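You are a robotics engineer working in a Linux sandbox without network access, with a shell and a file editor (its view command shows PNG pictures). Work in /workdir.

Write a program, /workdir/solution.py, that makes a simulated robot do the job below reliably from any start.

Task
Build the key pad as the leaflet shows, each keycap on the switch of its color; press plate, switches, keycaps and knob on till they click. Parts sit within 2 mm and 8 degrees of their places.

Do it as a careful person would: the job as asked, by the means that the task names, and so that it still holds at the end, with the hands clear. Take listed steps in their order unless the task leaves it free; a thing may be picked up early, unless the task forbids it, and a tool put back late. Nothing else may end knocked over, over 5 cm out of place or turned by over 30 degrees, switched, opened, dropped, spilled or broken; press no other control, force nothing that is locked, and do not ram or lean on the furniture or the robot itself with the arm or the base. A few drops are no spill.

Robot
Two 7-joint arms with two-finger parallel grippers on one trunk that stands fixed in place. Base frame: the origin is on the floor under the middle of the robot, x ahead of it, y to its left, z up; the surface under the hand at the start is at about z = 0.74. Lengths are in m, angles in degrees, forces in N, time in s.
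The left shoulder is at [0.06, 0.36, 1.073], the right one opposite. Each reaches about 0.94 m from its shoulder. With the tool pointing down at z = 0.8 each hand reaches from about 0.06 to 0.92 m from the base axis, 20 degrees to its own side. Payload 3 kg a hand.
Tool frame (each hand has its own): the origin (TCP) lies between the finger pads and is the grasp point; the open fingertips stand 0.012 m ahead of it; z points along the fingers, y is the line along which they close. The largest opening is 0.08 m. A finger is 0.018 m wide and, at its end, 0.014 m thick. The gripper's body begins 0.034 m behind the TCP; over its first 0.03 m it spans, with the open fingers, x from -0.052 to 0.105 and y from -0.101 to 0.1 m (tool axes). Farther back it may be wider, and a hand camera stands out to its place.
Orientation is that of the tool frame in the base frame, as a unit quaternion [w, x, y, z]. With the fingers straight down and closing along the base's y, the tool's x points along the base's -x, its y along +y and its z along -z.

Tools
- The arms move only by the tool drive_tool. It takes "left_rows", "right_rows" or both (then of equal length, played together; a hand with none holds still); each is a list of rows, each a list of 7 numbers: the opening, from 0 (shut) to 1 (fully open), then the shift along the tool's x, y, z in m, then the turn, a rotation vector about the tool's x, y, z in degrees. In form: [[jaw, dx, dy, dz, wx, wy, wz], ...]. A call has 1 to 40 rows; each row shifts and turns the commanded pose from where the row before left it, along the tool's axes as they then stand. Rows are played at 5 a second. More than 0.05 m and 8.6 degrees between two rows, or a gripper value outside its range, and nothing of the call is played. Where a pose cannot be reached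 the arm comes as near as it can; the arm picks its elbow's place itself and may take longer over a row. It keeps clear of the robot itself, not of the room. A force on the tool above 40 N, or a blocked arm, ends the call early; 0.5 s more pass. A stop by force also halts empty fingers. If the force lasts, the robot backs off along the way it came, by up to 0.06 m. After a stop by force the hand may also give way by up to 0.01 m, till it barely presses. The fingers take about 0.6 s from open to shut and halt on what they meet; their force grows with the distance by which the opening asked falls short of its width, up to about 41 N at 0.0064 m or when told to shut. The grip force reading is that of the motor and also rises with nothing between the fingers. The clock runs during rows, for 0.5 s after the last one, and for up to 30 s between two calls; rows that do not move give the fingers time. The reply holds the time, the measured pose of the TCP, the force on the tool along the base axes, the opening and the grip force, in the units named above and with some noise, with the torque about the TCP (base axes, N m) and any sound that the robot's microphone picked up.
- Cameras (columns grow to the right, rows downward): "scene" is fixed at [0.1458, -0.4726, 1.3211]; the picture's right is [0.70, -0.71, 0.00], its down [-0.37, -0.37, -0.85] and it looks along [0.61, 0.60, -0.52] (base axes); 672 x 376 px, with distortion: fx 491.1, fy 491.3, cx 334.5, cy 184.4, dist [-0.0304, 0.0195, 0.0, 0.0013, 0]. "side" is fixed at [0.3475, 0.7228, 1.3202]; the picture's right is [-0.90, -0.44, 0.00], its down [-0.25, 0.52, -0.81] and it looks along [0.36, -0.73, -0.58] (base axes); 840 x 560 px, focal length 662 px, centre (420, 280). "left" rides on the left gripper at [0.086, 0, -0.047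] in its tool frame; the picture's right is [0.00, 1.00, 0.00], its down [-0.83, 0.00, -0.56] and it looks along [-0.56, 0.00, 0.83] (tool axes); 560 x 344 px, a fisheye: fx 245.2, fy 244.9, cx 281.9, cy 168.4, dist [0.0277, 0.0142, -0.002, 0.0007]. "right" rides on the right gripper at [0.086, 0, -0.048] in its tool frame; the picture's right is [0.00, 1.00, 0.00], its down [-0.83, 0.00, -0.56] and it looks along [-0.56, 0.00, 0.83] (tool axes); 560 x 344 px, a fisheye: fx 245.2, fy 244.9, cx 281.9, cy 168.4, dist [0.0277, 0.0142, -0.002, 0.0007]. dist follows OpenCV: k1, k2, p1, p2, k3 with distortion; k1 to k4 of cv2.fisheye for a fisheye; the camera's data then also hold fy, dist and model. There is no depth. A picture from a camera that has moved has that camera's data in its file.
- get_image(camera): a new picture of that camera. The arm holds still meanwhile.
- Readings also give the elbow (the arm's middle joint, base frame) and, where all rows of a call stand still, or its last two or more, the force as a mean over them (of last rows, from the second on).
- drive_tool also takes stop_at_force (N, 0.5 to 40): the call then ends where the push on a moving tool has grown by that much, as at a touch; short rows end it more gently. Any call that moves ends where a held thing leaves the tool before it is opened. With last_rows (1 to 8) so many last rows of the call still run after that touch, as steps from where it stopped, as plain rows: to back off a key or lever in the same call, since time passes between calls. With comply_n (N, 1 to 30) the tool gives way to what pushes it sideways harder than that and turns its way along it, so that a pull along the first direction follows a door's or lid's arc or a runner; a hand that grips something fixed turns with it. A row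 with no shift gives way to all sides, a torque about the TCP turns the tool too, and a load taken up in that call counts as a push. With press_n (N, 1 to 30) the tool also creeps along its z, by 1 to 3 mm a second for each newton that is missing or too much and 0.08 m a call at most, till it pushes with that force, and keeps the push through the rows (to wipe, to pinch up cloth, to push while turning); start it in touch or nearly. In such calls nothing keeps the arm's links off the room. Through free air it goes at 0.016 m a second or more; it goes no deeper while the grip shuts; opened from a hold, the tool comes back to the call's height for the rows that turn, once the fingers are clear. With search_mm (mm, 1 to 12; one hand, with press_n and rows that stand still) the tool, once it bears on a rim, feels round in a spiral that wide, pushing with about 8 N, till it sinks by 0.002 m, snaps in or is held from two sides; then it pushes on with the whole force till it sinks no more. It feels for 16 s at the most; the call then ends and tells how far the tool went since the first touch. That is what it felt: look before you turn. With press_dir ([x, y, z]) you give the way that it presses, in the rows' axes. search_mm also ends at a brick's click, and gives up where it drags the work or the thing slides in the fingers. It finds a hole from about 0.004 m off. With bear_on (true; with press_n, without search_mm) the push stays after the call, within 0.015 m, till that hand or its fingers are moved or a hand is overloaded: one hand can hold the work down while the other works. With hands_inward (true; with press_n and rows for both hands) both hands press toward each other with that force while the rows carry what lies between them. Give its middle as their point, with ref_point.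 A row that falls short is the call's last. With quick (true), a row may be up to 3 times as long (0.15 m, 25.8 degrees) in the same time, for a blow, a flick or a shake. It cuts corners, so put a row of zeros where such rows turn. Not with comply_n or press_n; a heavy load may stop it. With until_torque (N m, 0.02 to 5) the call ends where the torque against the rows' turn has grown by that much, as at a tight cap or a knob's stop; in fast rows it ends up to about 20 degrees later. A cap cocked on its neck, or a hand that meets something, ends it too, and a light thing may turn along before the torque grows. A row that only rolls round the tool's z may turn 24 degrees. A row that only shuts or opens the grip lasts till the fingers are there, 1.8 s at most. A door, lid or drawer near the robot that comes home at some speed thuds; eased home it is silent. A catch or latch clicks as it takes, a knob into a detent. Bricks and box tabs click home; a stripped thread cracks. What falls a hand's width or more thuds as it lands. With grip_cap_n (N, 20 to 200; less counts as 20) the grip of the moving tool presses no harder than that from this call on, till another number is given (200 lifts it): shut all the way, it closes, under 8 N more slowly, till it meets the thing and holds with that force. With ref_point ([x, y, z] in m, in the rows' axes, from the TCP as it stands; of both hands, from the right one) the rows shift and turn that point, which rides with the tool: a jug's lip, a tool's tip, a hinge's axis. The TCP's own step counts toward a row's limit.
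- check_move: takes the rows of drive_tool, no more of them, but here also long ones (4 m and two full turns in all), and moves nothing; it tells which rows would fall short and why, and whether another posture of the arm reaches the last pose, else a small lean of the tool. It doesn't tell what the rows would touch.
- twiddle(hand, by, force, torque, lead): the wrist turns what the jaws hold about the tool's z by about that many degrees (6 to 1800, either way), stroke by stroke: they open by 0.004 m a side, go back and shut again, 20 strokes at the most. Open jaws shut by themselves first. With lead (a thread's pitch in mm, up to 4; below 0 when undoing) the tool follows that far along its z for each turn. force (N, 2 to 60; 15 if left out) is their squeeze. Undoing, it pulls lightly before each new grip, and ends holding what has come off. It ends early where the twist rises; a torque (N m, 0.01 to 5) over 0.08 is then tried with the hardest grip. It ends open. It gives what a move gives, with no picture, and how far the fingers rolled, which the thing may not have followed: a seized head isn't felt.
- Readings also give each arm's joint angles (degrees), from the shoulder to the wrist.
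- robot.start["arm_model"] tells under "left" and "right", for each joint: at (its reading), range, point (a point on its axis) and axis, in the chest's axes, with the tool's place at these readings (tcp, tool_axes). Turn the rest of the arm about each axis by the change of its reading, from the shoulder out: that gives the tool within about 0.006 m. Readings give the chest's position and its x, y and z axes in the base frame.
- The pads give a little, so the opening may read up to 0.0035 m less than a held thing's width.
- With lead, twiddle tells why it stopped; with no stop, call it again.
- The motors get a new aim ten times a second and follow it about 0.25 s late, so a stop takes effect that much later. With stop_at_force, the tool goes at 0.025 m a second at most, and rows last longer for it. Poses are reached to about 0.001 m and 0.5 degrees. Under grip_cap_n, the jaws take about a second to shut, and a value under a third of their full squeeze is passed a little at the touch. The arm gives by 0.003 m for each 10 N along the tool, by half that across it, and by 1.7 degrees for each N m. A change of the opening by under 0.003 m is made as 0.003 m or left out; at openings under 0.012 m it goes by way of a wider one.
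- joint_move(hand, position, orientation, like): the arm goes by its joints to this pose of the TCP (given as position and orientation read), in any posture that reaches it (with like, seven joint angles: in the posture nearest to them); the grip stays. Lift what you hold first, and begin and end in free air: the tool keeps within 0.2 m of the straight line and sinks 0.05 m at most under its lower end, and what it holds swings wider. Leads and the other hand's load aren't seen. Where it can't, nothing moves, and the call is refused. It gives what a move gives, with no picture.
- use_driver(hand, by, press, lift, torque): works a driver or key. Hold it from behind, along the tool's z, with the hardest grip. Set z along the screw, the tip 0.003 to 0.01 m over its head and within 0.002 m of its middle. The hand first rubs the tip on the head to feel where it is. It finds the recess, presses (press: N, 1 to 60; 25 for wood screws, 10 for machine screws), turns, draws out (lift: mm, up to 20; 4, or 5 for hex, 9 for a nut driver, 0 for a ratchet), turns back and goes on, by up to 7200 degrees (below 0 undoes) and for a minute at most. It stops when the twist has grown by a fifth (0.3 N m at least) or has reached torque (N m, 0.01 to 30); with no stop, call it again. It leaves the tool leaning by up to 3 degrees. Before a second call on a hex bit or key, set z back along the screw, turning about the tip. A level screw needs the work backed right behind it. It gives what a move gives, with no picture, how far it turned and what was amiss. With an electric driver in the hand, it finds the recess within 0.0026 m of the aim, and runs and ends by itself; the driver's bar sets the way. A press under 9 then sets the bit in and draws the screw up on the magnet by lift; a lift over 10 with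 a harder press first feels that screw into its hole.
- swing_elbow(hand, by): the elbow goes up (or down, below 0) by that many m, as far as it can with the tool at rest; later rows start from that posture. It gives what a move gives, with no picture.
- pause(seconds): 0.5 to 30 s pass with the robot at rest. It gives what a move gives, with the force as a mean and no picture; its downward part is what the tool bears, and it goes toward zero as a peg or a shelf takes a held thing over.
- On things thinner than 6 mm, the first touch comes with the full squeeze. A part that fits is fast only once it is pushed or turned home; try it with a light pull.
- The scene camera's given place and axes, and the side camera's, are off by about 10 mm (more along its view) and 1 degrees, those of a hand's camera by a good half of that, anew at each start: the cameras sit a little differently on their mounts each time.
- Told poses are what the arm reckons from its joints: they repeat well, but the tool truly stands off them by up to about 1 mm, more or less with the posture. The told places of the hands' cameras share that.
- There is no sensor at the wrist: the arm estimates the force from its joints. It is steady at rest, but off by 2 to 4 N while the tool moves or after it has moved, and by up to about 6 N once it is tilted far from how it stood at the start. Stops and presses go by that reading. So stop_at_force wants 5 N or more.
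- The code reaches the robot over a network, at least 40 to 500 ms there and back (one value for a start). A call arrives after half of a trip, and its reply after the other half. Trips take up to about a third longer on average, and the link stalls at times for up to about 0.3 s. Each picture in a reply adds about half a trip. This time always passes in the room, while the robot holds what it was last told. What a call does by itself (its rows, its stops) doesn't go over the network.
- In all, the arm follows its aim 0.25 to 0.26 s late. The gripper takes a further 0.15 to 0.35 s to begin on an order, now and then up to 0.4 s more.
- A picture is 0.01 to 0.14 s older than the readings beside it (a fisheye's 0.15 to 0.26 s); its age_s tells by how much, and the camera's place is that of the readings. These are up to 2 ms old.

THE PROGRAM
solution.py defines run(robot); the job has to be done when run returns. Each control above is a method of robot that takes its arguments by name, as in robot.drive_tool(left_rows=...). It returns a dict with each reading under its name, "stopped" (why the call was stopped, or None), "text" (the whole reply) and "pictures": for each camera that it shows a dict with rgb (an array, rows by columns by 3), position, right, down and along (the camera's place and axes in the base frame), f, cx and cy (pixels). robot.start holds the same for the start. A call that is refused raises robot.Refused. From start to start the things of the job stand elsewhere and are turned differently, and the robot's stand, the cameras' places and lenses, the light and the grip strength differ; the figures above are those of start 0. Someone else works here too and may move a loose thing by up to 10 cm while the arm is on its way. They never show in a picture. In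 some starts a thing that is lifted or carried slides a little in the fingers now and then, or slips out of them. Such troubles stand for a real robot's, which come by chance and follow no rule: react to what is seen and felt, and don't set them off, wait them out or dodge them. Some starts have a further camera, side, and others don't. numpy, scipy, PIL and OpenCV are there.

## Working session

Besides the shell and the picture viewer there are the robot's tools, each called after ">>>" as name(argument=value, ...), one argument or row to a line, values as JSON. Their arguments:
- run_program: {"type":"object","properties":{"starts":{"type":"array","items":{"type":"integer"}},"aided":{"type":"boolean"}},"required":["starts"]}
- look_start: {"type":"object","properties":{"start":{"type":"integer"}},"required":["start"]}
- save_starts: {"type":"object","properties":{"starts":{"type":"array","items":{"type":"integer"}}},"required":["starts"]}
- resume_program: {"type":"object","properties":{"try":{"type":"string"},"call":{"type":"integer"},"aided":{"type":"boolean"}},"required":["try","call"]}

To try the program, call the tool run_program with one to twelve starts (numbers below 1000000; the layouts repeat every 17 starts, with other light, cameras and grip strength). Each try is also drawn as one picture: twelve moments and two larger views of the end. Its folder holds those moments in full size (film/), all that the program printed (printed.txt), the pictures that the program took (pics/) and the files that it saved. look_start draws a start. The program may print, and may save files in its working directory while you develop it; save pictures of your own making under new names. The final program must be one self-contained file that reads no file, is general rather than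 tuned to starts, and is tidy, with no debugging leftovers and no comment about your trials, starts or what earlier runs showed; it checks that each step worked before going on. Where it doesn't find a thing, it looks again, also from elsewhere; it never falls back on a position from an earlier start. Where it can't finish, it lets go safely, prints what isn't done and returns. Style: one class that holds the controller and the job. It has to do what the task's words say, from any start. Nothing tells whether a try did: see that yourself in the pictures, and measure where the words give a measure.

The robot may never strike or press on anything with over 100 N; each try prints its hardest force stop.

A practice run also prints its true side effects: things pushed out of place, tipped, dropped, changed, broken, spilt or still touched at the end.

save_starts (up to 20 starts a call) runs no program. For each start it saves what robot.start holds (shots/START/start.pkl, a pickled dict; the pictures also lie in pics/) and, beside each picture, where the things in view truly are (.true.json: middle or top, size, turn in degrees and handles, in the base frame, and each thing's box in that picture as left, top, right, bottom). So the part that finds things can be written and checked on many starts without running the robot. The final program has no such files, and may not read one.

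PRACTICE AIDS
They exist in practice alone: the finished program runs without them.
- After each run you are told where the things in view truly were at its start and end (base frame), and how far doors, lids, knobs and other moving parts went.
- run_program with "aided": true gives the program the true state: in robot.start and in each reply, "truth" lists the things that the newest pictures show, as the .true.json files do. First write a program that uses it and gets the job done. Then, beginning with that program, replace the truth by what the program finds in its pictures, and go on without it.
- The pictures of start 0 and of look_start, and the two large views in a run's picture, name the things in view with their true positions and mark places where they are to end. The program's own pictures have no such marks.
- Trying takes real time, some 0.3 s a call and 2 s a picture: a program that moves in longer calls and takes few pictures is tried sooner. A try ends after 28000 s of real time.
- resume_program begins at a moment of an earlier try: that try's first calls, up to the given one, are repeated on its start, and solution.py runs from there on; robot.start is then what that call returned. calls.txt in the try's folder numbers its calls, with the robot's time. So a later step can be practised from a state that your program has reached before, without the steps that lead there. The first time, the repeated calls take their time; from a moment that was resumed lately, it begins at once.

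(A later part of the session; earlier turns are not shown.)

```bash
cd /workdir && sed -n 260,490p src/g_grasp.py; cat src/h_job.py src/z_run.py
```

```text
        if name == "base":
            self.lower(pose)
            self.set_jaw(0)
            self.shift(way + MM * UP, step=4 * MM, stop_at_force=15)
            self.set_jaw(PINCH)
        elif self.lower(raised(pose, -8 * MM)) < 1 * MM:
            raise RuntimeError(f"the fingers have missed the {name}")
        elif self.things[name].kind in HEART:
            self.shift(-2 * MM * UP)
            self.shift(way, step=3 * MM)
        else:
            self.shift(way, step=3 * MM, press_n=5, press_dir=(-UP @ pose.R).tolist())
        self.shift(35 * MM * UP, step=7 * MM)
        self.things[name].p += way
        return True

    def move_base(self, away_from=None):
        """Slides the base to a place where the builder can work on it, well away from a part that lies against it."""
        self.use(self.builder)
        yaw, around = heading(self.things["base"].p - self.arm.shoulder), self.obstacles("base", "table")
        if away_from or self.sight("base", (10, 0, 120), yaw) and not self.can_work_on(self.things["base"]):
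            if not self.drag("base", lambda base: self.can_work_on(base, STRETCH - 0.01) and (
                    clearance(boxes_of(base), stack(boxes_of(away_from)), 0.1) > 50 * MM if away_from
                    else clearance(boxes_of(base), around) > 10 * MM), self.builder):
                raise RuntimeError("there is no better place for the base")
            self.locate("base", yaw)

    def make_room(self, name):
        """Frees a part that the fingers can't get at: by sliding it or the base, or by taking a neighbour away."""
        part, around = self.things[name], self.obstacles(name, "table")

        def distance(thing):
            return min(norm((thing.p - arm.shoulder)[:2]) for arm in self.arms)

        if self.shove(name):
            return
        aims = [lambda moved: self.is_handy(moved, around)]
        aims += [lambda moved: distance(moved) < distance(part) - 0.012] * (part.kind in HEART)
        near = [other for other in self.things.values() if other.kind in HEART and other.name != name
                and norm(other.p - part.p) < 45 * MM and self.plan_grip(other.name, self.arms)]
        arms = sorted(self.arms, key=lambda arm: arm is not self.arm)
        if near and name == self.todo[0]:
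            self.take(min(near, key=lambda other: norm(other.p - part.p)).name)
        elif not any(self.drag(name, aim, arm) for aim, arm in product(aims, arms)):
            if self.pad != "base":
                raise RuntimeError(f"there is no way to take hold of the {name}")
            self.move_base(part)

    def take(self, name):
        """Looks at a part and picks it up; if there is no room for the fingers, it makes room."""
        part, planned = self.things[name], self.plan_grip(name, self.arms)
        self.engage(planned.arm if planned else min(self.arms, key=lambda arm: norm(arm.shoulder - part.p)))
        yaw = yaw_and_lean(planned.pose.R)[0] if planned else heading(part.p - self.arm.shoulder)
        self.arm.jaw = 0.45 if part.kind in HEART else 1.0
        views = self.inspect(name, yaw) if part.kind in HEART else self.locate(name, yaw)
        if not views:
            return self.hunt(name)
        if (name == self.todo[0] and part.kind != "switch" and self.arm is self.builder and not self.doubted
                and self.is_seated(name, views)):
            return self.finish(name)
        grip, best = self.plan_grip(name, [self.arm]), self.plan_grip(name, self.arms)
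        self.tries += 1
        if self.tries > 4 or not planned and not best:
            self.tries = 0
            self.make_room(name)
        elif best and best.awkward and self.tries < 3 and self.shove(name):
            return
        elif grip and (grip.square or grip.cost < best.cost + 8):
            self.pick(name, grip, views)

    def release(self, play=5 * MM):
        """Opens the fingers a little and draws them up; the part stays."""
        part, self.arm.held = placed(self.arm.held, self.tool()), None
        self.set_jaw(self.width() + play, 4)
        self.shift(28 * MM * UP, step=7 * MM)
        return part

    def set_down(self):
        pose = self.plan_drop()
        self.travel(raised(pose, 22 * MM))
        self.lower(pose)
        part = self.release(11 * MM)
        self.things[part.name] = part

    def push(self, seated, stride=2):
        """Presses down toward a pose, by strides (mm), until there is a click, then eases off; tells whether it came."""
        self.play([], 2)
        start, idle, clicks, total = self.tool().p, self.force(), self.clicks, np.zeros(3)
        while self.clicks == clicks and total[2] > -0.045:
            height = self.tool().p[2] - seated.p[2]
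            if height < -4 * MM or height > 6 * MM and norm(self.force() - idle) > 18:
                break
            step = np.r_[np.round((self.force() - idle)[:2] / 4), -stride if norm(self.force()) < 33 else -1] * MM
            total += step
            if self.shift(step):
                return self.clicks > clicks
        self.shift(self.tool().p - start - total, step=4 * MM)
        return self.clicks > clicks

    def press(self, part):
        """Presses a part home with the shut fingertips on its top; tells whether it has clicked."""
        seat, top = self.seat_of(part), BULK[part.kind][0][1][2] * MM
        swings = (pointing(yaw_of(seat.R) + swing) for swing in (0, 180))
        pose = min((body("tool", seat.p + (top + TIP) * UP, R) for R in swings), key=lambda pose: norm(
            turn_of(pose.R.T @ self.tool().R)))
        self.arm.jaw = 0
        self.travel(raised(pose, 20 * MM), rest=6)
        self.settle(raised(pose, (4 + 10 * (part.kind == "knob")) * MM))
        if part.kind != "plate":
            self.lower(raised(pose, 1 * MM))
        # A sudden load on the plate can jolt the loose board under it out of its seat.
        clicked = self.push(pose, 1 if part.kind == "plate" else 2)
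        self.shift(28 * MM * UP, step=7 * MM)
        return clicked

    def feel_in(self, pose, clear, caught):
        """Lowers the held part into its seat, rubbing it lightly round on a rim; tells whether it has sunk in."""
        clicks, depth, small = self.clicks, pose.p[2] + caught - 3 * MM, self.arm.held.kind in HEART
        self.settle(raised(pose, clear))
        for radius in (1, 1, 2, 2, 1, 0):
            stopped = self.shift((depth - self.tool().p[2]) * UP, step=(1 + small) * MM, stop_at_force=5 + 2 * small)
            tool = self.tool()
            ease = 0 if stopped else round(tool.p[2] - depth, 3)
            sunk = self.clicks > clicks or tool.p[2] - pose.p[2] < caught
            if sunk or not radius:
                break
            circle = [(0, 0), *np.round(ring(0 * UP, radius * 1.1, 0, 8 * radius)[0][:, :2], 3), (radius * MM, 0), (0, 0)]
            self.play([body("tool", tool.p + [x, y, ease - MM], tool.R) for x, y in circle], 1)
        if ease:
            self.shift(ease * UP)
        return sunk

    def feel_stem(self, pose):
        """How high over its seat the held keycap is when it rests on the stem, beside its socket."""
        beside = body("tool", pose.p + 4.5 * MM * self.things[self.pad].R[:, 0], pose.R)
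        self.settle(raised(beside, 10 * MM))
        height = self.lower(beside)
        self.shift(5 * MM * UP)
        return height

    def check_hold(self, view):
        """Measures how the part lies in the fingers, as it may have slid."""
        held, view = self.arm.held, Record(**{**vars(view), "blocks": blinds(view.tool, self.width())})
        tries = [placed(body(held.kind, held.p + [x * MM, 0, 0], held.R, held.colour), view.tool)
                 for x in (0, -3, 3, -6, 6, -9, 9, -12, 12)]
        for part in tries:
            fit([part], [view], (1.5, 1.5, 1.5, 4, 4, 2), (), (8, 5, 3, 2, 1.5))
        part = max(tries, key=lambda part: part.score)
        seen = relative(part, view.tool)
        if held.kind not in HEART:
            if part.score < 0.7:
                raise RuntimeError(f"it is not plain to see how the {held.name} is held")
            held.p, held.R = seen.p, seen.R
        return seen, part.score

    def aim(self):
        pose = self.seat_pose(self.arm.held)
        if not pose:
            raise RuntimeError(f"the seat of the {self.arm.held.name} is out of reach")
        return pose

    def line_up(self):
        """Brings the held part over its seat and looks at both; gives the hand's pose with the part seated."""
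        for again in range(3):
            pose, views = self.aim(), []
            if self.pad == "base" or again:
                side = np.sign((pose.p - self.tool().p) @ pose.R[:, 1]) * (-1) ** again
                views = [self.sight(self.pad, (10, 100 * side, 65), yaw_and_lean(pose.R)[0])]
            self.travel(raised(self.aim(), 35 * MM))
            views.append(self.look())
            self.check_hold(views[-1])
            if self.track(self.pad, views):
                return self.aim()
        raise RuntimeError("the pad is not where it was")

    def is_seated(self, name, views):
        """Whether the views show that a part lies in its seat, pressed home or not."""
        part, small = self.things[name], self.things[name].kind in HEART
        if norm(part.p - self.seat_of(part).p) > 15 * MM or small and not self.track(self.pad, views):
            return False
        off = relative(part, self.seat_of(part))
        if not small:
            return off.p[2] < FITS[name].caught and tilt_of(part.R) < 1.1 and abs(yaw_of(off.R)) < 8
        return (norm(off.p[:2]) < 2 * MM and off.p[2] < FITS[part.kind].caught + 0.8 * MM and tilt_of(off.R) < 12
                and (name == "knob" or abs(wrap(yaw_of(off.R), 90)) < 8))

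    def note_fitted(self, name):
        """From now on a part belongs to the pad."""
        seat, pad = self.seat_of(self.things.pop(name)), self.things[self.pad]
        if name == "plate":
            seat.load = [relative(part, seat) for part in with_load(self.things.pop("base"))]
            self.things[name], self.pad = seat, name
        else:
            pad.load = pad.load + [relative(seat, pad)]
        self.todo.remove(name)

    def finish(self, name):
        """Presses home a part that lies in its seat. The board only lies on the posts."""
        part, pad = self.things[name], self.things[self.pad]
        if part.kind not in HEART:
            pad.p, pad.R = np.r_[part.p[:2], pad.p[2]], rot("z", yaw_of(part.R))
        if name != "board" and not self.press(part):
            raise RuntimeError(f"the {name} doesn't click in")
        self.note_fitted(name)

    def insert(self):
        """Puts the held part into its seat. If it doesn't click in from the fingers, it is left lying there."""
        held, sizes, clicks = self.arm.held, FITS[self.arm.held.kind], self.clicks
        held.chances -= 1
        pose, rolled = self.line_up(), self.roll_for(held)
        if rolled:
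            height = self.feel_stem(pose)
            sunk = self.feel_in(pose, height + 3 * MM, height - 1.5 * MM)
        else:
            sunk = self.feel_in(pose, sizes.clear, sizes.caught)
            if held.kind in HEART and self.clicks == clicks:
                sunk = self.push(pose) or held.kind != "switch" and self.tool().p[2] - pose.p[2] < sizes.caught
        if not sunk:
            held.refused = True
            raise RuntimeError(f"the {held.name} doesn't go in")
        self.things[held.name] = self.release(3.4 * MM if held.colour else 6 * MM)
        if self.clicks > clicks:
            self.note_fitted(held.name)
        elif rolled:
            self.things[held.name].R = self.seat_of(held).R

    # ------------------------------------------------------------------------ the job

    def prepare(self):
        """The builder gets to know its camera, the large parts with their tray, and the table's height."""
        views, name = self.calibrate("plate"), self.arm.name + " tray"
        trays = [body("tray", self.things[name].p, self.things[name].R @ rot("z", swing)) for swing in (0, 90)]
        for tray in trays:
            fit([tray], views, (15, 15, 3, 0.3, 0.3, 4), self.others(name), (24, 16, 12, 8, 5, 3, 2))
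        self.things[name] = max(trays, key=lambda tray: tray.score)
        self.things[name].load = [body("ribs", 0 * UP)]
        self.locate("base", heading(self.things["base"].p - self.arm.shoulder))
        self.arm.level = self.things["table"].p[2] = self.things["base"].p[2]

    def orient(self):
        """The base is the same both ways round: the way that suits the arm better is taken."""
        base, costs = self.things["base"], []
        for _ in range(2):
            base.R = base.R @ rot("z", 180)
            grips = [self.plan_grip(name, self.arms) for name in ("board", "plate")]
            costs.append((sum(grip.cost if grip else 100 for grip in grips) + 60 * (not self.can_work_on(base)), base.R))
        base.R = min(costs, key=lambda cost: cost[0])[1]

    def redo_board(self):
        """The board has to be put on anew: if the plate won't go on, it may have been pushed out of its seat."""
        base = self.things["base"]
        self.things["board"], base.load = with_load(base)[1], []
        self.todo.insert(0, "board")
        self.doubted = True

    def advance(self, name):
        """Makes the next step toward fitting a part: finding, taking, moving or righting it, putting it in."""
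        held = self.arm.held
        if held and held.name == name and held.chances:
            self.insert()
        elif held:
            self.set_down()
            if held.name == "plate" and held.refused:
                self.redo_board()
        elif self.pad == "base" and not self.can_work_on(self.things["base"], STRETCH + 0.006):
            self.move_base()
        elif name in self.things:
            self.take(name)
        else:
            self.hunt(name)

    def recover(self):
        """Draws the hand up if it is near something."""
        if not self.is_free(self.tool(), self.obstacles(), 1):
            self.shift(25 * MM * UP, step=6 * MM)

    def attempt(self, step, *details):
        """Makes a step; tells whether it went well."""
        try:
            step(*details)
            return True
        except (RuntimeError, self.robot.Refused) as trouble:
            print(f"Trouble: {trouble}.")
            if step != self.recover:
                self.attempt(self.recover)
            return False

    def build(self):
        """Follows the leaflet's steps for as long as they succeed."""
        self.attempt(self.survey)
        for step in (self.prepare, self.read_leaflet):
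            if not any(self.attempt(step) for _ in range(3)):
                return
        self.orient()
        self.todo = ["board", "plate"] + [f"{colour} {kind}" for kind in TAPERS for colour in self.colours] + ["knob"]
        while self.todo and self.spent[self.todo[0]] < PATIENCE:
            self.spent[self.todo[0]] += 1
            self.attempt(self.advance, self.todo[0])

    def leave(self):
        """Sets down what is still held, clears the hand away and says how the job stands."""
        if self.arm.held:
            self.attempt(self.set_down)
        self.attempt(self.park)
        print("Not done: " + ", ".join(self.todo) + "." if self.todo else "The key pad is built.")


def run(robot):
    builder = KeyPadBuilder(robot)
    builder.build()
    builder.leave()
```

```bash
cd /workdir && cat src/e_move.py src/f_look.py
```

```text
# ---------------------------------------------------------------------------- the robot and its job

class KeyPadBuilder:
    """Controls the robot and builds the key pad. A step that goes wrong raises RuntimeError."""

    def __init__(self, robot):
        self.robot = robot
        self.readings = dict(robot.start)
        self.arms = [describe_arm(name, robot.start) for name in ("left", "right")]
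        self.arm = self.builder = self.arms[0]
        self.things = {"table": body("table", TABLE * UP)}
        self.pad = "base"
        self.colours = []
        self.todo = ["the whole pad"]
        self.bad_grips, self.tries, self.doubted = [], 0, False
        self.clicks, self.spent = 0, Counter()
        self.chance = np.random.default_rng(0)

    # ------------------------------------------------------------------------ moving

    def tool(self):
        w, x, y, z = self.readings[self.arm.name + "_orientation"]
        return body("tool", self.readings[self.arm.name + "_position"], Rotation.from_quat([x, y, z, w]).as_matrix())

    def width(self):
        return self.readings[self.arm.name + "_gripper_width"]

    def force(self):
        name = self.arm.name
        return np.array(self.readings.get(name + "_mean force", self.readings[name + "_ft_force"]))

    def call(self, control, **arguments):
        """Uses one of the robot's controls and counts the clicks that were heard."""
        reply = getattr(self.robot, control)(**arguments)
        self.clicks += sum(line.startswith("heard") and ("snap" in line or "click" in line)
                           for line in reply["text"].splitlines())
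        return reply

    def play(self, poses, rest, **options):
        """Drives the hand through the poses, then rests for some rows; tells whether a force stopped it."""
        rows, last = [], self.tool()
        for pose in poses + [poses[-1] if poses else last] * rest:
            step = relative(pose, last)
            rows.append([self.arm.jaw, *step.p.tolist(), *np.degrees(turn_of(step.R)).tolist()])
            last = pose
        for first in range(0, len(rows), 40):
            self.readings = self.call("drive_tool", **{self.arm.name + "_rows": rows[first:first + 40]}, **options)
            stopped = self.readings["stopped"]
            if stopped and "left the tool" in stopped:
                self.note_loss()
            if stopped:
                return True
        return False

    def note_loss(self):
        """The held part has left the fingers: it is to be looked for under them."""
        if self.arm.held:
            part = placed(self.arm.held, self.tool())
            self.things[part.name] = body(part.kind, [*part.p[:2], TABLE + 3 * MM], rot("z", yaw_of(part.R)), part.colour)
            self.arm.held = None
            raise RuntimeError(f"the {part.name} has slipped out of the fingers")

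    def go(self, goal, step=10 * MM, rest=2, **options):
        """A short straight move. It is made in whole millimetres, as the arm rounds its aim to them."""
        start = self.tool()
        R = goal.R if norm(turn_of(start.R.T @ goal.R)) > 0.007 else start.R
        end = body("tool", start.p + np.round(goal.p - start.p, 3), R)
        return self.play(between(self.arm, start, end, step, 6), rest, **options)

    def shift(self, way, **options):
        tool = self.tool()
        return self.go(body("tool", tool.p + way, tool.R), **options)

    def settle(self, goal):
        """Comes as near to a pose as the arm can aim."""
        for leeway in (0.6, 0.6, 0.6, 0.7, 0.8, 1):
            if self.go(goal, 5 * MM):
                raise RuntimeError("the hand has met something on its way")
            if np.abs(self.tool().p - goal.p).max() < leeway * MM:
                return

    def set_jaw(self, opening, rest=5):
        self.arm.jaw = float(np.clip(opening / OPENING, 0, 1))
        self.play([], rest)

    def obstacles(self, *but):
        return stack(boxes_of(*(part for name, thing in self.things.items() if name not in but
                                for part in with_load(thing))))

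    def in_reach(self, arm, pose, obstacles, stretch=STRETCH):
        """Whether an arm can take a pose, with its links and the gripper's body clear of everything."""
        stand = posture(arm, pose)
        return (stand.stretch < stretch and arm.twist[0] + 8 < stand.twist < arm.twist[1] - 8
                and clearance([box(pose, *corners) for corners in HAND_BULK] + stand.links, obstacles, 5 * MM) > 4 * MM)

    def held_boxes(self, pose):
        return boxes_of(placed(self.arm.held, pose)) if self.arm.held else []

    def front_boxes(self, pose, play):
        """The room that the fingers take if they open by some play, with what they hold."""
        return finger_boxes(pose, self.width(), self.width() + play) + self.held_boxes(pose)

    def is_free(self, pose, obstacles, stretch=STRETCH):
        """Whether the hand can pass a pose, with room to spare for its fingers and what they hold."""
        boxes = self.front_boxes(pose, max(self.arm.jaw * OPENING - self.width(), 0))
        return (lowest(boxes) > TABLE + 25 * MM and clearance(boxes, obstacles, 8 * MM) > 7 * MM
                and self.in_reach(self.arm, pose, obstacles, stretch))

    def raise_elbow(self):
        """The elbow strays as the hand turns: this brings it back up, clear of the leaflet."""
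        if norm(self.readings[self.arm.name + "_elbow"] - posture(self.arm, self.tool()).elbow) > 40 * MM:
            self.readings = self.call("swing_elbow", hand=self.arm.name, by=0.3)

    def travel(self, goal, rest=4):
        """Goes up as far as is needed, across, and down to a pose."""
        arm, start, obstacles = self.arm, self.tool(), self.obstacles()
        turning = abs(posture(arm, goal).twist - posture(arm, start).twist) > 45
        for level in np.arange(min(start.p[2], goal.p[2]), PARK[2] + 0.05, 8 * MM):
            a, b = (body("tool", [*pose.p[:2], max(pose.p[2], level)], pose.R) for pose in (start, goal))
            if all(self.is_free(pose, obstacles, STRETCH + 0.012) for pose in between(arm, a, b, 10 * MM, 6)[::-1]):
                break
        else:
            raise RuntimeError("there is no free way for the hand")
        stops = [start, raised(a, 0.03 * turning), raised(b, 0.03 * turning), goal]
        legs = [between(arm, first, last, 0.015 if arm.held else 0.035, 7.5) + [last]
                if norm(last.p - first.p) > 1e-4 or first is stops[1] else [] for first, last in zip(stops, stops[1:])]
        for poses, rows in ((legs[0] + legs[1], 1), (legs[2], rest - 1)) if turning else ((sum(legs, []), rest - 1),):
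            if self.play(poses, rows):
                raise RuntimeError("the hand has met something on its way")
            if rows == 1:
                self.raise_elbow()
        miss = relative(self.tool(), goal)
        if norm(miss.p) > 6 * MM or norm(turn_of(miss.R)) > 0.05:
            raise RuntimeError("the hand has not reached its aim")

    def park(self):
        self.travel(body("tool", PARK * [1, self.arm.side, 1], TOOL_DOWN), rest=2)

    def use(self, arm):
        """Lets one arm work; the other one makes room."""
        if arm is not self.arm:
            self.park()
            self.arm = arm
            self.things["table"].p[2] = arm.level or TABLE

    # ------------------------------------------------------------------------ looking

    def hand_view(self, picture):
        view, tool = make_view(picture), self.tool()
        set_mount(view, self.arm.mount)
        view.tool, view.blocks = tool, blinds(tool, self.width()) + self.held_boxes(tool)
        self.arm.view = view
        return view

    def look(self):
        return self.hand_view(self.call("get_image", camera=self.arm.name)["pictures"][self.arm.name])

    def would_see(self, pose, points):
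        """The share of the points that the hand's camera would show from a pose."""
        view = Record(**vars(self.arm.view))
        camera = placed(relative(body("camera", view.p, view.R), view.tool), pose)
        view.p, view.R = camera.p, camera.R
        blocks = blinds(pose, self.width()) + self.held_boxes(pose)
        return np.mean(in_picture(view, project(view, points), 12) & ~hidden(view.p, points, blocks))

    def view(self, point, at, yaw=None, lean=(0, 0, 0)):
        """Takes a picture with a point at a place (mm) in the tool's frame, or as near to that as can be."""
        yaw = yaw_and_lean(self.tool().R)[0] if yaw is None else yaw
        obstacles, inward = self.obstacles(), unit((self.arm.shoulder - point) * [1, 1, 0])
        points = ring(point, 12, 0, 6)[0]
        changes = product((0, 15, -15, 30, -30, 60, -60, 90, -90, 135, -135, 180), (0, 10, 20, 40, 70), (0, 15, 30, 50, 80, 120))
        for swing, up, back in sorted(changes, key=lambda change: abs(change[0]) + change[1] * 1.5 + change[2] * 1.2):
            R = pointing(yaw + swing) @ turn(np.radians(lean))
            pose = body("tool", point - R @ np.array(at) * MM + (up * UP + back * inward) * MM, R)
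            if self.is_free(pose, obstacles) and self.would_see(pose, points) == 1:
                self.travel(pose)
                return self.look()
        raise RuntimeError("there is no place to look from")

    def others(self, *but):
        """The things that can hide part of another."""
        return [part for name, thing in self.things.items() if name not in but and name != "table"
                for part in with_load(thing) if part.kind not in HEART or part.score or part is not thing]

    def survey(self):
        """Finds the leaflet, the trays and the large parts in the first pictures."""
        pictures = self.robot.start["pictures"]
        views = [make_view(pictures[name]) for name in ("scene", "side") if name in pictures]
        for self.arm in self.arms:
            views.append(self.hand_view(pictures[self.arm.name]))
        for kind, level in LEVELS.items():
            self.things[kind] = max((search(kind, view, ROOM[0] + level * UP, *ROOM[1:])[0]
                                     for view in (views if kind == "leaflet" else views[-2:])), key=lambda m: m.score)
        self.builder, self.helper = sorted(self.arms, key=lambda arm: norm(arm.shoulder - self.things["base"].p))
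        for arm in self.arms:
            tray = max(search("tray", arm.view, *ROOM, count=2), key=lambda tray: tray.p[1] * arm.side)
            self.things[arm.name + " tray"] = tray
        self.arm = self.helper
        self.use(self.builder)

    def match(self, name, view, span):
        """The pose of a large thing that lies within a span of where it was, or None."""
        old, table = self.things[name], self.things["table"].p[2]
        levels = [0] if old.kind not in FITS else [FITS[name].seat] if name == self.pad else np.array([4, 16, 28, 40]) * MM
        thing = max((search(old.kind, view, [*old.p[:2], table + level], (span, span), 2 * MM)[0] for level in levels),
                    key=lambda m: m.score)
        if old.kind == "base" and thing.R[:, 0] @ old.R[:, 0] < 0:
            thing.R = thing.R @ rot("z", 180)
        thing.load, likeness = old.load, thing.score
        lean = 6 if old.kind in ("board", "plate") else 1
        fit([thing], [view], (8, 8, 8, lean, lean, 4), self.others(name), (12, 8, 5, 3, 2))
        return thing if likeness > 0.5 and thing.score > 0.5 else None

    def track(self, name, views, slack=(3, 3, 2, 1, 1, 2)):
        """Refines the pose of a large thing; tells whether the views bear it out."""
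        thing = copy(self.things[name])
        fit([thing], views, slack, self.others(name), (8, 5, 3, 2, 1.5))
        if thing.score < 0.62 or thing.edges < 20:
            return False
        self.things[name] = thing
        return True

    def sight(self, name, at, yaw):
        """Gets a large thing into view. If it isn't where it was, it is looked for from higher up."""
        for height in (180, 300, 0):
            view = self.view(self.things[name].p, at, yaw)
            thing = self.match(name, view, 0.11)
            if thing and norm(thing.p - self.things[name].p) > 30 * MM:
                self.things[name] = thing
                view = self.view(thing.p, at, yaw)
                thing = self.match(name, view, 0.03)
            if thing:
                self.things[name] = thing
                return view
            if height:
                view = self.view(self.things[name].p, (20, at[1], height), yaw + height / 4)
                self.things[name] = self.match(name, view, height * MM) or self.things[name]
        raise RuntimeError(f"the {name} is not to be seen")

    def locate(self, name, yaw):
        """Measures the pose of a large thing from two sides."""
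        views = [self.sight(name, (10, 35, 85), yaw)]
        views.append(self.view(self.things[name].p, (10, -35, 85), yaw))
        if not self.track(name, views, (3, 3, 3, 3, 3, 2)):
            raise RuntimeError(f"the views of the {name} don't agree")
        return views

    def calibrate(self, name):
        """Finds how the hand's camera sits on its mount, from views all round the plate or a tray."""
        arm, height = self.arm, 75 if name == "plate" else 115
        arm.mount[:], yaw = 0, heading(self.things[name].p - arm.shoulder)
        views = [self.sight(name, (25, 0, height) if name == "plate" else (-10, 0, 160), yaw)]
        rough = self.things[name]
        for swing, aside, lean in ((20, 0, (0, 0, 0)), (75, 70, (0, 0, 0)), (75, -70, (0, 0, 0)), (110, 0, (18, 0, 0)),
                                   (180, -60, (0, 0, 0)), (180, 60, (0, 0, 0)), (140, 0, (-18, -15, 0))):
            views.append(self.view(rough.p, (25, aside, height), yaw - arm.side * swing, lean))
        for swing in (0, 90):
            thing, arm.mount[:] = body(rough.kind, rough.p, rough.R @ rot("z", swing)), 0
            for count in range(1, len(views) + 1):
                set_mount(views[count - 1], arm.mount)
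                fit([thing], views[:count], (8, 8, 8, 3, 3, 4), self.others(name), (16, 12, 8, 5, 3, 2, 1.5), arm.mount)
            if thing.score > 0.85:
                self.things[name] = thing
                return views
        raise RuntimeError(f"the views of the {name} don't agree")

    def read_leaflet(self):
        """Learns from the leaflet which colour goes where."""
        for height, aside in ((110, 0), (150, 30), (90, -30)):
            old = self.things["leaflet"]
            panel = old.p + old.R @ on_leaflet(np.zeros((1, 3)))[0]
            view = self.view(panel, (-20, aside, height), yaw_of(old.R) + 90)
            leaflet = search("leaflet", view, old.p, (0.11, 0.11), 2 * MM)[0]
            self.colours = colours_on(leaflet, view)
            if leaflet.score > 0.75 and self.colours:
                self.things["leaflet"] = leaflet
                self.track("leaflet", [view], (5, 5, 0.5, 0.1, 0.1, 3))
                return
        raise RuntimeError("the leaflet could not be read")

    def seeds(self, views, middle, span, large):
        """Places round a point where a small part may be, by colour (None for the knob)."""
        seeds, cell = {colour: [] for colour in [*HUES, None]}, 1.3 * MM
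        for level in (10, 18, 26, 34, 44):
            centre = np.array([*middle[:2], self.things["table"].p[2] + level * MM])
            if level > 18 and all(norm(thing.p - centre) > span + 0.08 for thing in large if thing.kind in FITS or
                                  thing.kind == "base"):
                break
            layouts = [(view, *lay_out(view, centre, span, cell, large)) for view in views]
            for colour in seeds:
                # A switch that lies on its head shows little of its colour.
                least = 0.1 if self.todo[0] == f"{colour} switch" else 0.3
                if colour or level > 10:
                    seeds[colour] += [(strength, centre + [*where * cell, 0 if colour else -8 * MM])
                                      for where, strength in spots(colour, layouts, cell, least)]
        return {colour: [seed for _, seed in sorted(found, key=lambda spot: -spot[0])[:8]]
                for colour, found in seeds.items()}

    def is_likely(self, part, fixed):
        """Whether a small part fits its views well enough and lies on something, not in it."""
        knob, lying = part.kind == "knob", tilt_of(part.R) % 135 > 45
        if part.score < 0.5 or part.cover < 0.3 + 0.1 * knob or part.worth < 1.05 + 0.1 * knob or knob and lying and self.todo[0] != "knob":
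            return False
        walls = stack(boxes_of(self.things["table"], *(other for other in fixed if other.kind != "board" or lying)))
        return (clearance(boxes_of(raised(part, 5 * MM)), walls) > -3 * MM
                and clearance(boxes_of(part), self.obstacles(part.name)) < 6 * MM)

    def follow_tray(self, name, views, span):
        """Keeps up with a tray, which may have been moved."""
        old, slack = self.things[name], (4, 4, 0.5, 0.1, 0.1, 2)
        if not self.track(name, views, slack):
            self.things[name] = self.match(name, views[-1], min(span, 0.11)) or old
            if not self.track(name, views, slack):
                self.things[name] = old

    def scan(self, views, middle, span):
        """Notes the loose small parts that some views show round a point; gives their names."""
        for arm in self.arms:
            if norm(self.things[arm.name + " tray"].p - middle) < span + 0.15:
                self.follow_tray(arm.name + " tray", views, span)
        loose = [thing for thing in self.things.values() if thing.kind in HEART]
        fixed, found = self.others(*(thing.name for thing in loose)), []
        # A keycap may hide its own switch.
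        shown = [part for part in fixed if part.kind != "switch" or self.todo[0] != f"{part.colour} keycap"]
        for colour, seeds in self.seeds(views, middle, span, shown).items():
            for seed in [heart(old) for old in loose if old.colour == colour and norm(old.p - middle) < span] + seeds:
                sure = [part for part in shown if part.kind in HEART] + [part for part in found if part.worth > 1.4]
                if any(in_line(part, seed, views) for part in sure if colour in (None, part.colour)):
                    continue
                part = identify(colour, seed, views, shown + [other for other in found if other.colour != colour])
                if part and part.name not in [other.name for other in fixed] and self.is_likely(part, shown):
                    rivals = [other.name for other in found if other.name == part.name or other.colour == colour
                              and (in_line(other, heart(part), views) or in_line(part, heart(other), views))]
                    if all(other.worth < part.worth for other in found if other.name in rivals):
                        found = [other for other in found if other.name not in rivals] + [part]
        for old in loose:
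            if any(norm(heart(old) - heart(part)) < 12 * MM for part in found):
                del self.things[old.name]
        for part in found:
            flat = body(part.kind, part.p, rot("z", yaw_of(part.R)), part.colour)
            fit([flat], views, (1, 1, 1, 0, 0, 3), shown + [other for other in found if other is not part], (3, 2, 1.5))
            self.things[part.name] = flat if tilt_of(part.R) < 20 and flat.score > part.score - 0.12 else part
        return [part.name for part in found]

    def inspect(self, name, yaw):
        """Looks closely at where a part is thought to be; gives the views if it is there."""
        point = heart(self.things[name])
        views = [self.view(point, at, yaw) for at in ((50, 45, 50), (25, -40, 50))]
        if name not in self.scan(views, point, 55 * MM):
            return None
        return views if norm(heart(self.things[name]) - point) < 15 * MM else self.inspect(name, yaw)

    def hunt(self, name):
        """Looks for a small part: first round where it was, then all over the table."""
        start = self.things.get(name, self.things[self.helper.name + " tray"]).p * [1, 1, 0] + TABLE * UP
        places = [np.array([x, y, TABLE]) for x in (0.45, 0.64, 0.83) for y in np.arange(-0.5, 0.51, 0.2)]
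        for place in [start] + sorted(places, key=lambda place: norm(place - start)):
            self.engage(min(self.arms, key=lambda arm: norm(arm.shoulder - place) - 0.08 * (arm is self.arm)))
            yaw = heading(place - self.arm.shoulder) + self.chance.uniform(-15, 15)
            try:
                views = [self.view(place, (-15, aside, 130), yaw + swing)
                         for aside, swing in ((50, 0), (-50, 0), (0, -90 * self.arm.side))]
            except RuntimeError:
                continue
            if name in self.scan(views, place, 0.17) and self.inspect(name, yaw):
                return
        self.spent[name] += PATIENCE / 4
        raise RuntimeError(f"the {name} is not to be found")

    def engage(self, arm):
        """Lets an arm work; before its first task the helper gets to know its camera and the small parts."""
        self.use(arm)
        if arm.level is None:
            name = arm.name + " tray"
            views = self.calibrate(name)
            arm.level = self.things["table"].p[2] = self.things[name].p[2]
            self.scan(views, self.things[name].p, 0.2)
```

```bash
cd /workdir && cat src/c_parts.py dev/logged.py dev/x20.py dev/tr.sh dev/t_all.py dev/t_map.py; ls runs | tail -40
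```

```text
# ---------------------------------------------------------------------------- small parts

def heart(part):
    return part.p + part.R[:, 2] * HEART[part.kind]


def lay_out(view, middle, span, cell, others, below=0):
    """The pixels that show a level square round a point, and which of them see on to a depth below it."""
    steps = np.arange(-round(span / cell), round(span / cell) + 1) * cell
    grid = middle + np.dstack([*np.meshgrid(steps, steps), np.zeros((len(steps),) * 2)])
    uv, few = project(view, grid), grid[::3, ::3]
    few = few + (few - view.p) * below / (view.p[2] - middle[2])
    behind = hidden(view.p, few.reshape(-1, 3), view.blocks + boxes_of(*others)).reshape(few.shape[:2])
    sight = in_picture(view, uv) & ~behind.repeat(3, 0).repeat(3, 1)[:len(steps), :len(steps)]
    return uv, sight & (grid[..., 2] < view.p[2] - 0.45 * norm(grid - view.p))


def evidence(view, colour, uv, close=False):
    """What speaks for a part: its colour (-1 to 1); for the knob, edges with twice their angle as the phase.

    In a close look the colour is judged by how the middle stands out from its surroundings.
    """
    if colour:
        vivid, least, weight = sample(painted(view, colour), uv), HUES[colour][2], 1
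        if close:
            rim = norm(np.dstack(np.indices(vivid.shape)) / len(vivid) - 0.5)
            inside, outside = np.percentile(vivid[rim < 0.13], 65), np.percentile(vivid[abs(rim - 0.3) < 0.05], 65)
            least, weight = min(least + 0.03, (inside + outside) / 2), np.clip((inside - outside) / 0.15, 0, 1)
        return np.clip((vivid - least) * 24, -1, 1) * weight
    gy, gx = np.gradient(sample(feature(view, "shade"), uv))
    tensor = cv2.GaussianBlur(np.dstack([gx * gx - gy * gy, 2 * gx * gy, gx * gx + gy * gy]), (0, 0), 0.7)
    plain = np.clip(-np.max([evidence(view, name, uv) for name in HUES], 0), 0, 1)
    return (tensor[..., 0] + 1j * tensor[..., 1]) / (tensor[..., 2] + 0.04 ** 2) * cv2.erode(plain, np.ones((3, 3)))


def correlate(image, kernel):
    return fftconvolve(image, kernel[::-1, ::-1].conj(), "same").real


def spots(colour, layouts, cell, least):
    """Where the views agree on a patch of a colour, or on the knob's top: a list of (cell, strength)."""
    steps = np.arange(-round(13 * MM / cell), round(13 * MM / cell) + 1) * cell / MM
    offsets = steps + 1j * steps[:, None]
    kernel = np.exp(-(np.abs(offsets) / 7.5) ** 3 if colour
                    else 2j * np.angle(offsets) - (np.abs(offsets) - KNOB_SHAPE[0]) ** 2)
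    kernel /= np.abs(kernel).sum()
    total = sum(correlate(evidence(view, colour, uv) * sight, kernel) for view, uv, sight in layouts)
    seen = sum(correlate(sight * 1.0, np.abs(kernel)) for _, _, sight in layouts)
    score = (total + seen * bool(colour)) / (1 + bool(colour)) / np.maximum(seen, 1.7)
    found = []
    for _ in range(4):
        row, column = np.unravel_index(score.argmax(), score.shape)
        if score[row, column] > least:
            found.append((np.array([column, row]) - len(score) // 2, score[row, column]))
        cv2.circle(score, (int(column), int(row)), int(13 * MM / cell), 0, -1)
    return found


def sketch(part, view, shadow, size):
    """How a part shows in the evidence; shadow maps points to the cells of a square of that size."""
    if part.kind == "knob":
        image = np.zeros((size, size), complex)
        points, tangents, _ = edges_of(part, view)["any"]
        if tilt_of(part.R) % 135 > 45:
            flutes, out = join([ring(0 * UP, KNOB_SHAPE[2], z, 24) for z in (5.5, 11)])
            flutes = flutes[out @ unit((view.p - part.p) @ part.R) > 0.5]
            points, tangents = np.vstack([points, flutes]), np.vstack([tangents, np.tile(UP, (len(flutes), 1))])
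        a, b = (shadow(q @ part.R.T + part.p) for q in (points, points + tangents * MM))
        columns, rows = np.clip(np.round(a).astype(int), 0, size - 1).T
        image[rows, columns] = -np.exp(2j * np.arctan2(*(b - a).T[::-1])) * 10
        return image
    image, height = np.zeros((size, size), np.uint8), (view.p - part.p) @ part.R[:, 2] / MM
    layers = [(taper, 255) for taper in TAPERS[part.kind]] + [(HOUSING, 0), (STEM, 0)] * (part.kind == "switch")
    for taper, paint in sorted(layers, key=lambda layer: -max(layer[0][2] - height, height - layer[0][3])):
        blur = np.array([1, 1, 0, 0]) * (-1.2 if paint else 0.8)
        corners = shadow(taper_corners(*taper + blur) @ part.R.T + part.p)
        cv2.fillConvexPoly(image, cv2.convexHull(np.round(corners * 16).astype(np.int32)), paint, cv2.LINE_8, 4)
    return image / 255


def looks_right(part, view):
    """Whether a view shows no colour on the knob, on a switch's stem and in a keycap's socket, but on a keycap's top."""
    def colours(radius, z):
        return sample(painted(view, part.colour), project(view, ring(0 * UP, radius, z, 12)[0] @ part.R.T + part.p)[None])

    if part.kind == "knob":
        return all(evidence(view, colour, project(view, heart(part))[None, None])[0, 0] < 0.5 for colour in HUES)
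    if part.kind == "switch":
        return tilt_of(part.R) > 75 or colours(1, 14).min() < 0.8 * np.median(colours(5, 11))
    facing = unit(view.p - heart(part)) @ part.R[:, 2]
    *middle, rim = (colours(radius, TAPERS["keycap"][-1][3] * (facing > 0)) for radius in (0.7, 2, 3.2, 5.8))
    return abs(facing) < 0.5 or (np.min(middle) < 0.5 * np.percentile(rim, 25)) == (facing < 0)


def in_line(part, point, views):
    """Whether most views show a part in line with a point."""
    return np.mean([hidden(view.p, (2 * point - view.p)[None], boxes_of(part))[0] for view in views]) > 0.5


def hollow_end(knob, views):
    """Below 0 if the views show the knob's hole in its underside or none in its top, above 0 if the reverse."""
    vote, circles = 0, np.array([ring(0 * UP, radius, 0, 12)[0] for radius in (1, 2.5, 6.3)])
    for view in views:
        facing = unit(view.p - heart(knob)) @ knob.R[:, 2]
        end = heart(knob) + np.sign(facing) * HEART["knob"] * knob.R[:, 2]
        shades = sample(feature(view, "shade"), project(view, end + circles @ knob.R.T))
        contrast = max(shades[2].min() - shades[:2].min(), shades[:2].max() - shades[2].max())
        vote += facing * (abs(facing) > 0.3) * np.clip(contrast - 0.2, -0.2, 0.4)
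    return vote


def attitudes(tilts):
    """The ways a square part can lie at some tilts."""
    return [rot("z", yaw) @ rot("y", tilt) for tilt in tilts for yaw in range(0, 360 if tilt % 180 else 90, 15)]


def identify(colour, spot, views, others):
    """The part of a colour (the knob, if None) that best explains the views round a spot."""
    cell, half = 0.6 * MM, 50
    looks = []
    for view in views:
        uv, sight = lay_out(view, spot, half * cell, cell, others)
        if sight[half - 15:half + 16, half - 15:half + 16].mean() > 0.6:
            looks.append((view, evidence(view, colour, uv, True) * sight))
    looks = sorted(looks, key=lambda look: norm(look[0].p - spot))[:4]
    if len(looks) < 2:
        return None
    shifts = np.array(list(product(range(-6, 7), range(-6, 7), range(-6, 7, 2)))) * MM

    def shadow(view, points):
        rays = points - view.p
        return (view.p + rays * ((spot[2] - view.p[2]) / rays[:, 2:]) - spot)[:, :2] / cell + half

    def place(kind, R):
        part, total = body(kind, spot - R[:, 2] * HEART[kind], R, colour), 0
        for view, image in looks:
            kernel = sketch(part, view, lambda points: shadow(view, points) - 20, 61)
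            total = total + sample(correlate(image, kernel), shadow(view, spot + shifts)[None])[0]
        part.p, part.match = part.p + shifts[total.argmax()], total.max()
        return part

    def refine(part):
        fit([part], [view for view, _ in looks], (2, 2, 2, 10, 10, 10), others, (4, 3, 2, 1.5))
        sketches = np.array([sketch(part, view, lambda points: shadow(view, points), 2 * half + 1) for view, _ in looks])
        seen = sketches * [lay_out(view, spot, half * cell, cell, others, (spot - heart(part))[2])[1] for view, _ in looks]
        part.match = (seen.conj() * [image for _, image in looks]).real.sum()
        part.cover = part.match / max(np.abs(seen).sum(), 0.6 * np.abs(sketches).sum(), 1)
        if np.mean([looks_right(part, view) for view, _ in looks]) < 0.5:
            part.match = part.cover = 0
        return part

    def merit(part):
        explained = part.match / max(1, *(other.match for other in tried)) if colour else part.cover / 2
        return explained + 0.5 * part.score + 0.06 * (tilt_of(part.R) < 20)

    tried, most = [], 0
    for tilts in ((0, 180), (30, 65, 100, 135)) if colour else ((0,), (90,)):
        for kind in TAPERS if colour else ["knob"]:
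            placings = sorted((place(kind, R) for R in attitudes(tilts)), key=lambda part: -part.match)
            most = max(most, placings[0].match * bool(colour))
            rough = [next(part for part in placings if abs(tilt_of(part.R) - tilt) < 1) for tilt in tilts]
            tried += [refine(part) for part in rough if part.match > 0.6 * most or not tried]
        best = max(tried, key=merit)
        if best.score > 0.85 and best.cover > 0.8:
            break
    if not colour and hollow_end(best, [view for view, _ in looks]) > 0:
        best.p, best.R = 2 * heart(best) - best.p, best.R @ rot("y", 180)
    best.worth = best.score + best.cover
    return best


import pickle,time,traceback,functools
np.set_printoptions(suppress=True,linewidth=170,precision=2)
def tbody(t):
    n=t['name'];p=np.array(t['centre'],float);R=rot('z',t['yaw'])
    if n=='switch plate': p[2]=t['foot_top_z'][1];return body('plate',p,R)
    if n=='pad circuit board': p[2]-=.0098;return body('board',p,R)
    p[2]=t['foot_top_z'][0]
    if n=='pad base': return body('base',p,R)
    if n=='volume knob': return body('knob',p,R)
    return body(n.split()[1],p,R,n.split()[0])
def show(b,tag=''): print('  ',tag,b.name,b.p*1e3,'yaw %.1f tilt %.1f score %.2f'%(yaw_of(b.R),tilt_of(b.R),b.score),flush=True)
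class Spy:
    def __init__(s,robot,owner): s.r=robot;s.o=owner;s.start=robot.start;s.Refused=robot.Refused;s.n=0
    def __getattr__(s,k):
        def f(**kw):
            r=getattr(s.r,k)(**kw);s.n+=1;s.o.note(r);return r
        return f
class Logged(KeyPadBuilder):
    def __init__(s,robot):
        s.log=[];s.truth={};s.tag='';s.lines=[];s.depth=0;super().__init__(Spy(robot,s));s.note(robot.start)
    def note(s,r):
        for t in r.get('truth',[]) or []: s.truth[tbody(t).name]=t
    def say(s,*a):
        s.lines.append('%4d %4d %5.0f '%(s.robot.n,len(s.log),s.readings['t'])+'  '*s.depth+' '.join(map(str,a)))
    def state(s): return pickle.loads(pickle.dumps(dict(things=s.things,held=s.arm.held,pad=s.pad,colours=s.colours,todo=s.todo,arms={a.name:(a.mount,a.level,a.jaw) for a in s.arms},builder=s.builder.name,arm=s.arm.name,readings={k:v for k,v in s.readings.items() if k!='pictures'})))
    def look(s):
        r=s.call('get_image',camera=s.arm.name);pic=r['pictures'][s.arm.name]
        s.log.append(dict(tag=s.tag,picture=pic,tool=s.tool(),width=s.width(),mount=s.arm.mount.copy(),truth=dict(s.truth),t=s.readings['t'],call=s.robot.n,**s.state()))
        return s.hand_view(pic)
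    def play(s,poses,rest,**kw):
        try: return super().play(poses,rest,**kw)
        finally:
            r=s.readings;h=[l[:40] for l in r['text'].splitlines() if l.startswith('heard')]
            s.say('.',s.arm.name[0],len(poses),s.tool().p*1e3,'F',s.force().round(1),'w%.1f'%(s.width()*1e3),h or '',(r['stopped'] or '')[:60])
    def call(s,control,**kw):
        r=super().call(control,**kw)
        if control not in('drive_tool','get_image'): s.say('*',control,kw.get('hand'),np.array(s.readings[s.arm.name+'_joint angles']).round(),'->',np.array(r[s.arm.name+'_joint angles']).round(),(np.array(r[s.arm.name+'_position'])-s.tool().p)*1e3)
        return r
    def attempt(s,step,*a):
        import io,contextlib
        with contextlib.redirect_stdout(io.StringIO()) as o: r=super().attempt(step,*a)
        o=o.getvalue()
        if step!=s.recover:
            s.same=s.same+1 if o and o==s.last else 0;s.last=o
        if o and not s.same: print(s.robot.n,o.replace('Trouble: the ','').strip())
        if s.same>3 or s.robot.n>s.cap: raise KeyError('repeats')
        return r
    same=0;last='';cap=1400
    def save(s):
        for k in range(0,max(len(s.log),1),40): pickle.dump(dict(log=s.log[k:k+40],mounts={a.name:a.mount for a in s.arms}),open('log%02d.pkl'%(k//40),'wb'))
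        open('trace.txt','w').write('\n'.join(s.lines)+'\n')
def brief(x):
    if isinstance(x,Record) and hasattr(x,'kind'): return '<%s %s y%.1f t%.1f s%.2f>'%(x.name,x.p*1e3,yaw_of(x.R),tilt_of(x.R),x.score)
    if isinstance(x,Record) and hasattr(x,'span'): return '<grip %s sq%d c%.1f o%.1f %s y%.0f l%.0f>'%(x.arm.name,x.square,x.cost,x.span*1e3,x.pose.p*1e3,yaw_and_lean(x.pose.R)[0],180-tilt_of(x.pose.R))
    if isinstance(x,Record): return getattr(x,'name','<>')
    if isinstance(x,(list,tuple)): return '['+', '.join(map(brief,x))+']'
    if callable(x): return 'f'
    if isinstance(x,float): return '%.4g'%x
    if isinstance(x,np.ndarray): return str(x*1e3)
    return str(x)
def traced(name):
    f=getattr(KeyPadBuilder,name)
    def g(s,*a,**k):
        quiet=name in('plan_grip','plan_drop','track','match','check_hold','scan','is_seated','plan_drag','plan_shove')
        if not quiet: s.say('>',name,brief(a));s.tag=name
        s.depth+=1;t0=time.process_time()
        try: r=f(s,*a,**k)
        except Exception as e: s.depth-=1;s.say('!',name,repr(e));raise
        s.depth-=1;extra=''
        if name in('track','locate','calibrate'): extra=brief(s.things[a[0]])
        if name=='calibrate': extra+=' mount %s %s'%(s.arm.mount[:3]*1e3,np.degrees(s.arm.mount[3:]))
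        if name=='scan': extra=''.join('\n'+' '*24+brief(s.things[n])+(' true %s t%d'%((tbody(s.truth[n]).p-s.things[n].p)*1e3,s.truth[n]['tilt']) if n in s.truth else '') for n in r)
        if name in('pick','check_hold'):
            h=s.arm.held;extra=brief(h)
            if name=='check_hold' and h.name in s.truth: extra+=' true %s t%d'%((tbody(s.truth[h.name]).p-s.tool().p)@s.tool().R*1e3,s.truth[h.name]['tilt'])
        if quiet or extra or r is not None: s.say('<',name,a[0] if quiet and a and isinstance(a[0],str) else '',brief(r) if name not in('scan','locate','calibrate','inspect') else '',extra,'(%.1fs)'%(time.process_time()-t0))
        return r
    return g
for _n in 'survey match track locate calibrate read_leaflet scan inspect hunt plan_grip plan_drop pick take set_down push press feel_in check_hold line_up insert is_seated drag shove plan_shove plan_drag move_base make_room finish recover review'.split():
    if hasattr(KeyPadBuilder,_n): setattr(Logged,_n,traced(_n))
def run(robot):
    s=Logged(robot)
    try: s.build();s.leave()
    except KeyError as e: print('ABORT',e) if 'repeats' in str(e) else traceback.print_exc(limit=-3)
    except Exception: traceback.print_exc(limit=-3)
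    finally: s.save();print('calls',s.robot.n,'pictures',len(s.log),'t',s.readings['t'],'todo',s.todo[:1])
#!/bin/bash
# tr.sh run [from-call] [lines] [m]  (m: with motion lines)
f=/workdir/runs/$1/trace.txt
awk -v a=${2:-0} '{ if ($1 ~ /^[0-9]+$/) on=($1>=a); if (on) print }' $f | if [ -z "$4" ]; then grep -v ' \. [lr] '; else cat; fi | grep -v '< plan_grip' | sed -E 's/ +/ /g' | cut -c1-190 | head -${3:-40}
"""all layouts: the chain of grips, drops and drags for every small part, from logged states + truth"""
from t_plan2 import *
import os
def latest(i):
    for run in sorted(os.listdir('/workdir/runs'),reverse=True):
        if 'start' in run and int(run.split('start')[1])%17==i and run[:3] in('033','035','037','041') and os.path.exists(f'/workdir/runs/{run}/log00.pkl'): return run
for i in map(int,sys.argv[1:]):
    run=latest(i)
    if not run: print(i,'no log');continue
    L=pickle.load(open(f'/workdir/runs/{run}/log00.pkl','rb'))['log'];k=next(k for k,e in enumerate(L) if len(e['todo'])>1)
    s,e=state(run,k);t0=time.time();out=[];del L
    T={}
    for f in glob.glob(f'/workdir/shots/{i}/pics/*.true.json'):
        j=json.load(open(f))
        for t in (j if isinstance(j,list) else j['things']): b=tbody(t);b.score=1;T[b.name]=b
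    for n in s.todo[2:]:
        if n in T: s.things[n]=T[n]
    if not s.can_work_on(s.things['base'],STRETCH+.006):
        s.arm=s.builder;around=s.obstacles('base','table');p=s.plan_drag('base',lambda b:s.can_work_on(b,STRETCH-.01) and clearance(boxes_of(b),around)>.01,s.builder);out.append('BASE %s'%(p and p[1]*1e3))
        if p: s.things['base'].p+=p[1]
    s.note_fitted('board');s.note_fitted('plate')
    def move(n):
        g=s.plan_grip(n,s.arms);s.arm=g.arm;s.arm.held=gripped(s.things.pop(n),g.pose,g.middle);put(s,raised(g.pose,.024),g.width-.0015)
        try: pose=s.plan_drop();s.things[n]=placed(s.arm.held,pose);s.things[n].score=1;o.append('%s%.0f'%('B' if g.arm is s.builder else 'H',g.cost)+('<%s>'%n[:3] if n!=s.todo[0] else ''))
        except RuntimeError: o.append('!NOPLACE');s.things[n]=placed(s.arm.held,g.pose)
        finally: s.arm.held=None
    def drag(n,suits,arm):
        p=s.plan_drag(n,suits,arm)
        if p: s.things[n].p+=p[1];o.append('DRAG%.0f'%(norm(p[1])*1e3))
        return bool(p)
    s.take=move;s.drag=drag
    for n in list(s.todo):
        o=[n[:2]+n.split()[-1][0]+':']
        if n not in s.things: out.append(o[0]+'?');s.things[n]=body(n.split()[-1],[0,0,0],colour=n.split()[0]);s.note_fitted(n);continue
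        for step in range(6):
            g=s.plan_grip(n,s.arms)
            if g and g.square: break
            try: move(n) if g else s.make_room(n)
            except RuntimeError: o.append('STUCK');break
        else: o.append('LOOP')
        if len(o)>1: out.append(''.join(o))
        s.note_fitted(n)
    print(i,' '.join(out),'%.0fs'%(time.time()-t0),flush=True)
from t_plan2 import *
def draw(s,extra=None):
    k=700;im=np.full((int(.62*k),int(1.1*k),3),255,np.uint8)
    def px(p): return (int((.55-p[1])*k),int((.92-p[0])*k))
    obs=s.obstacles(*[n for n,t in s.things.items() if t.kind in HEART])
    for x in np.arange(.42,.9,.02):
        for y in np.arange(-.54,.55,.02):
            for j,a in enumerate((s.builder,s.helper)):
                if norm(np.array([x,y])-a.shoulder[:2])>.8: continue
                n=sum(s.in_reach(a,body('tool',[x,y,.757],pointing(w)),obs) for w in range(0,360,45))
                if n: u=px([x,y]);cv2.circle(im,(u[0]+6*j-3,u[1]),1+(n>3)+(n>6),(255,0,0) if j==0 else (0,0,255),-1)
    for n,t in s.things.items():
        if n=='table': continue
        for m,R,h in boxes_of(t):
            c=np.array([m+R@(h*sg) for sg in product((-1,1),repeat=3)]);cv2.polylines(im,[cv2.convexHull(np.array([px(p) for p in c]))],True,RGB.get(t.colour,(0,0,0)),1)
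    return im
if __name__=='__main__': grid([draw(state(r)[0]) for r in sys.argv[1:]],2,'map')
035_start8
035_start9
036_start0
037_start0
037_start1
037_start10
037_start12
037_start14
037_start3
037_start5
037_start9
038_start0
038_start12
038_start2
039_start11
039_start13
039_start2
039_start6
040_start1
041_start2
041_start4
041_start6
041_start7
042_start2
043_start2
044_start2
045_start2
046_start6
047_start6
048_start6
049_start11
049_start13
049_start15
049_start16
049_start17
049_start8
050_start8
051_start8
052_start8
053_start8
```

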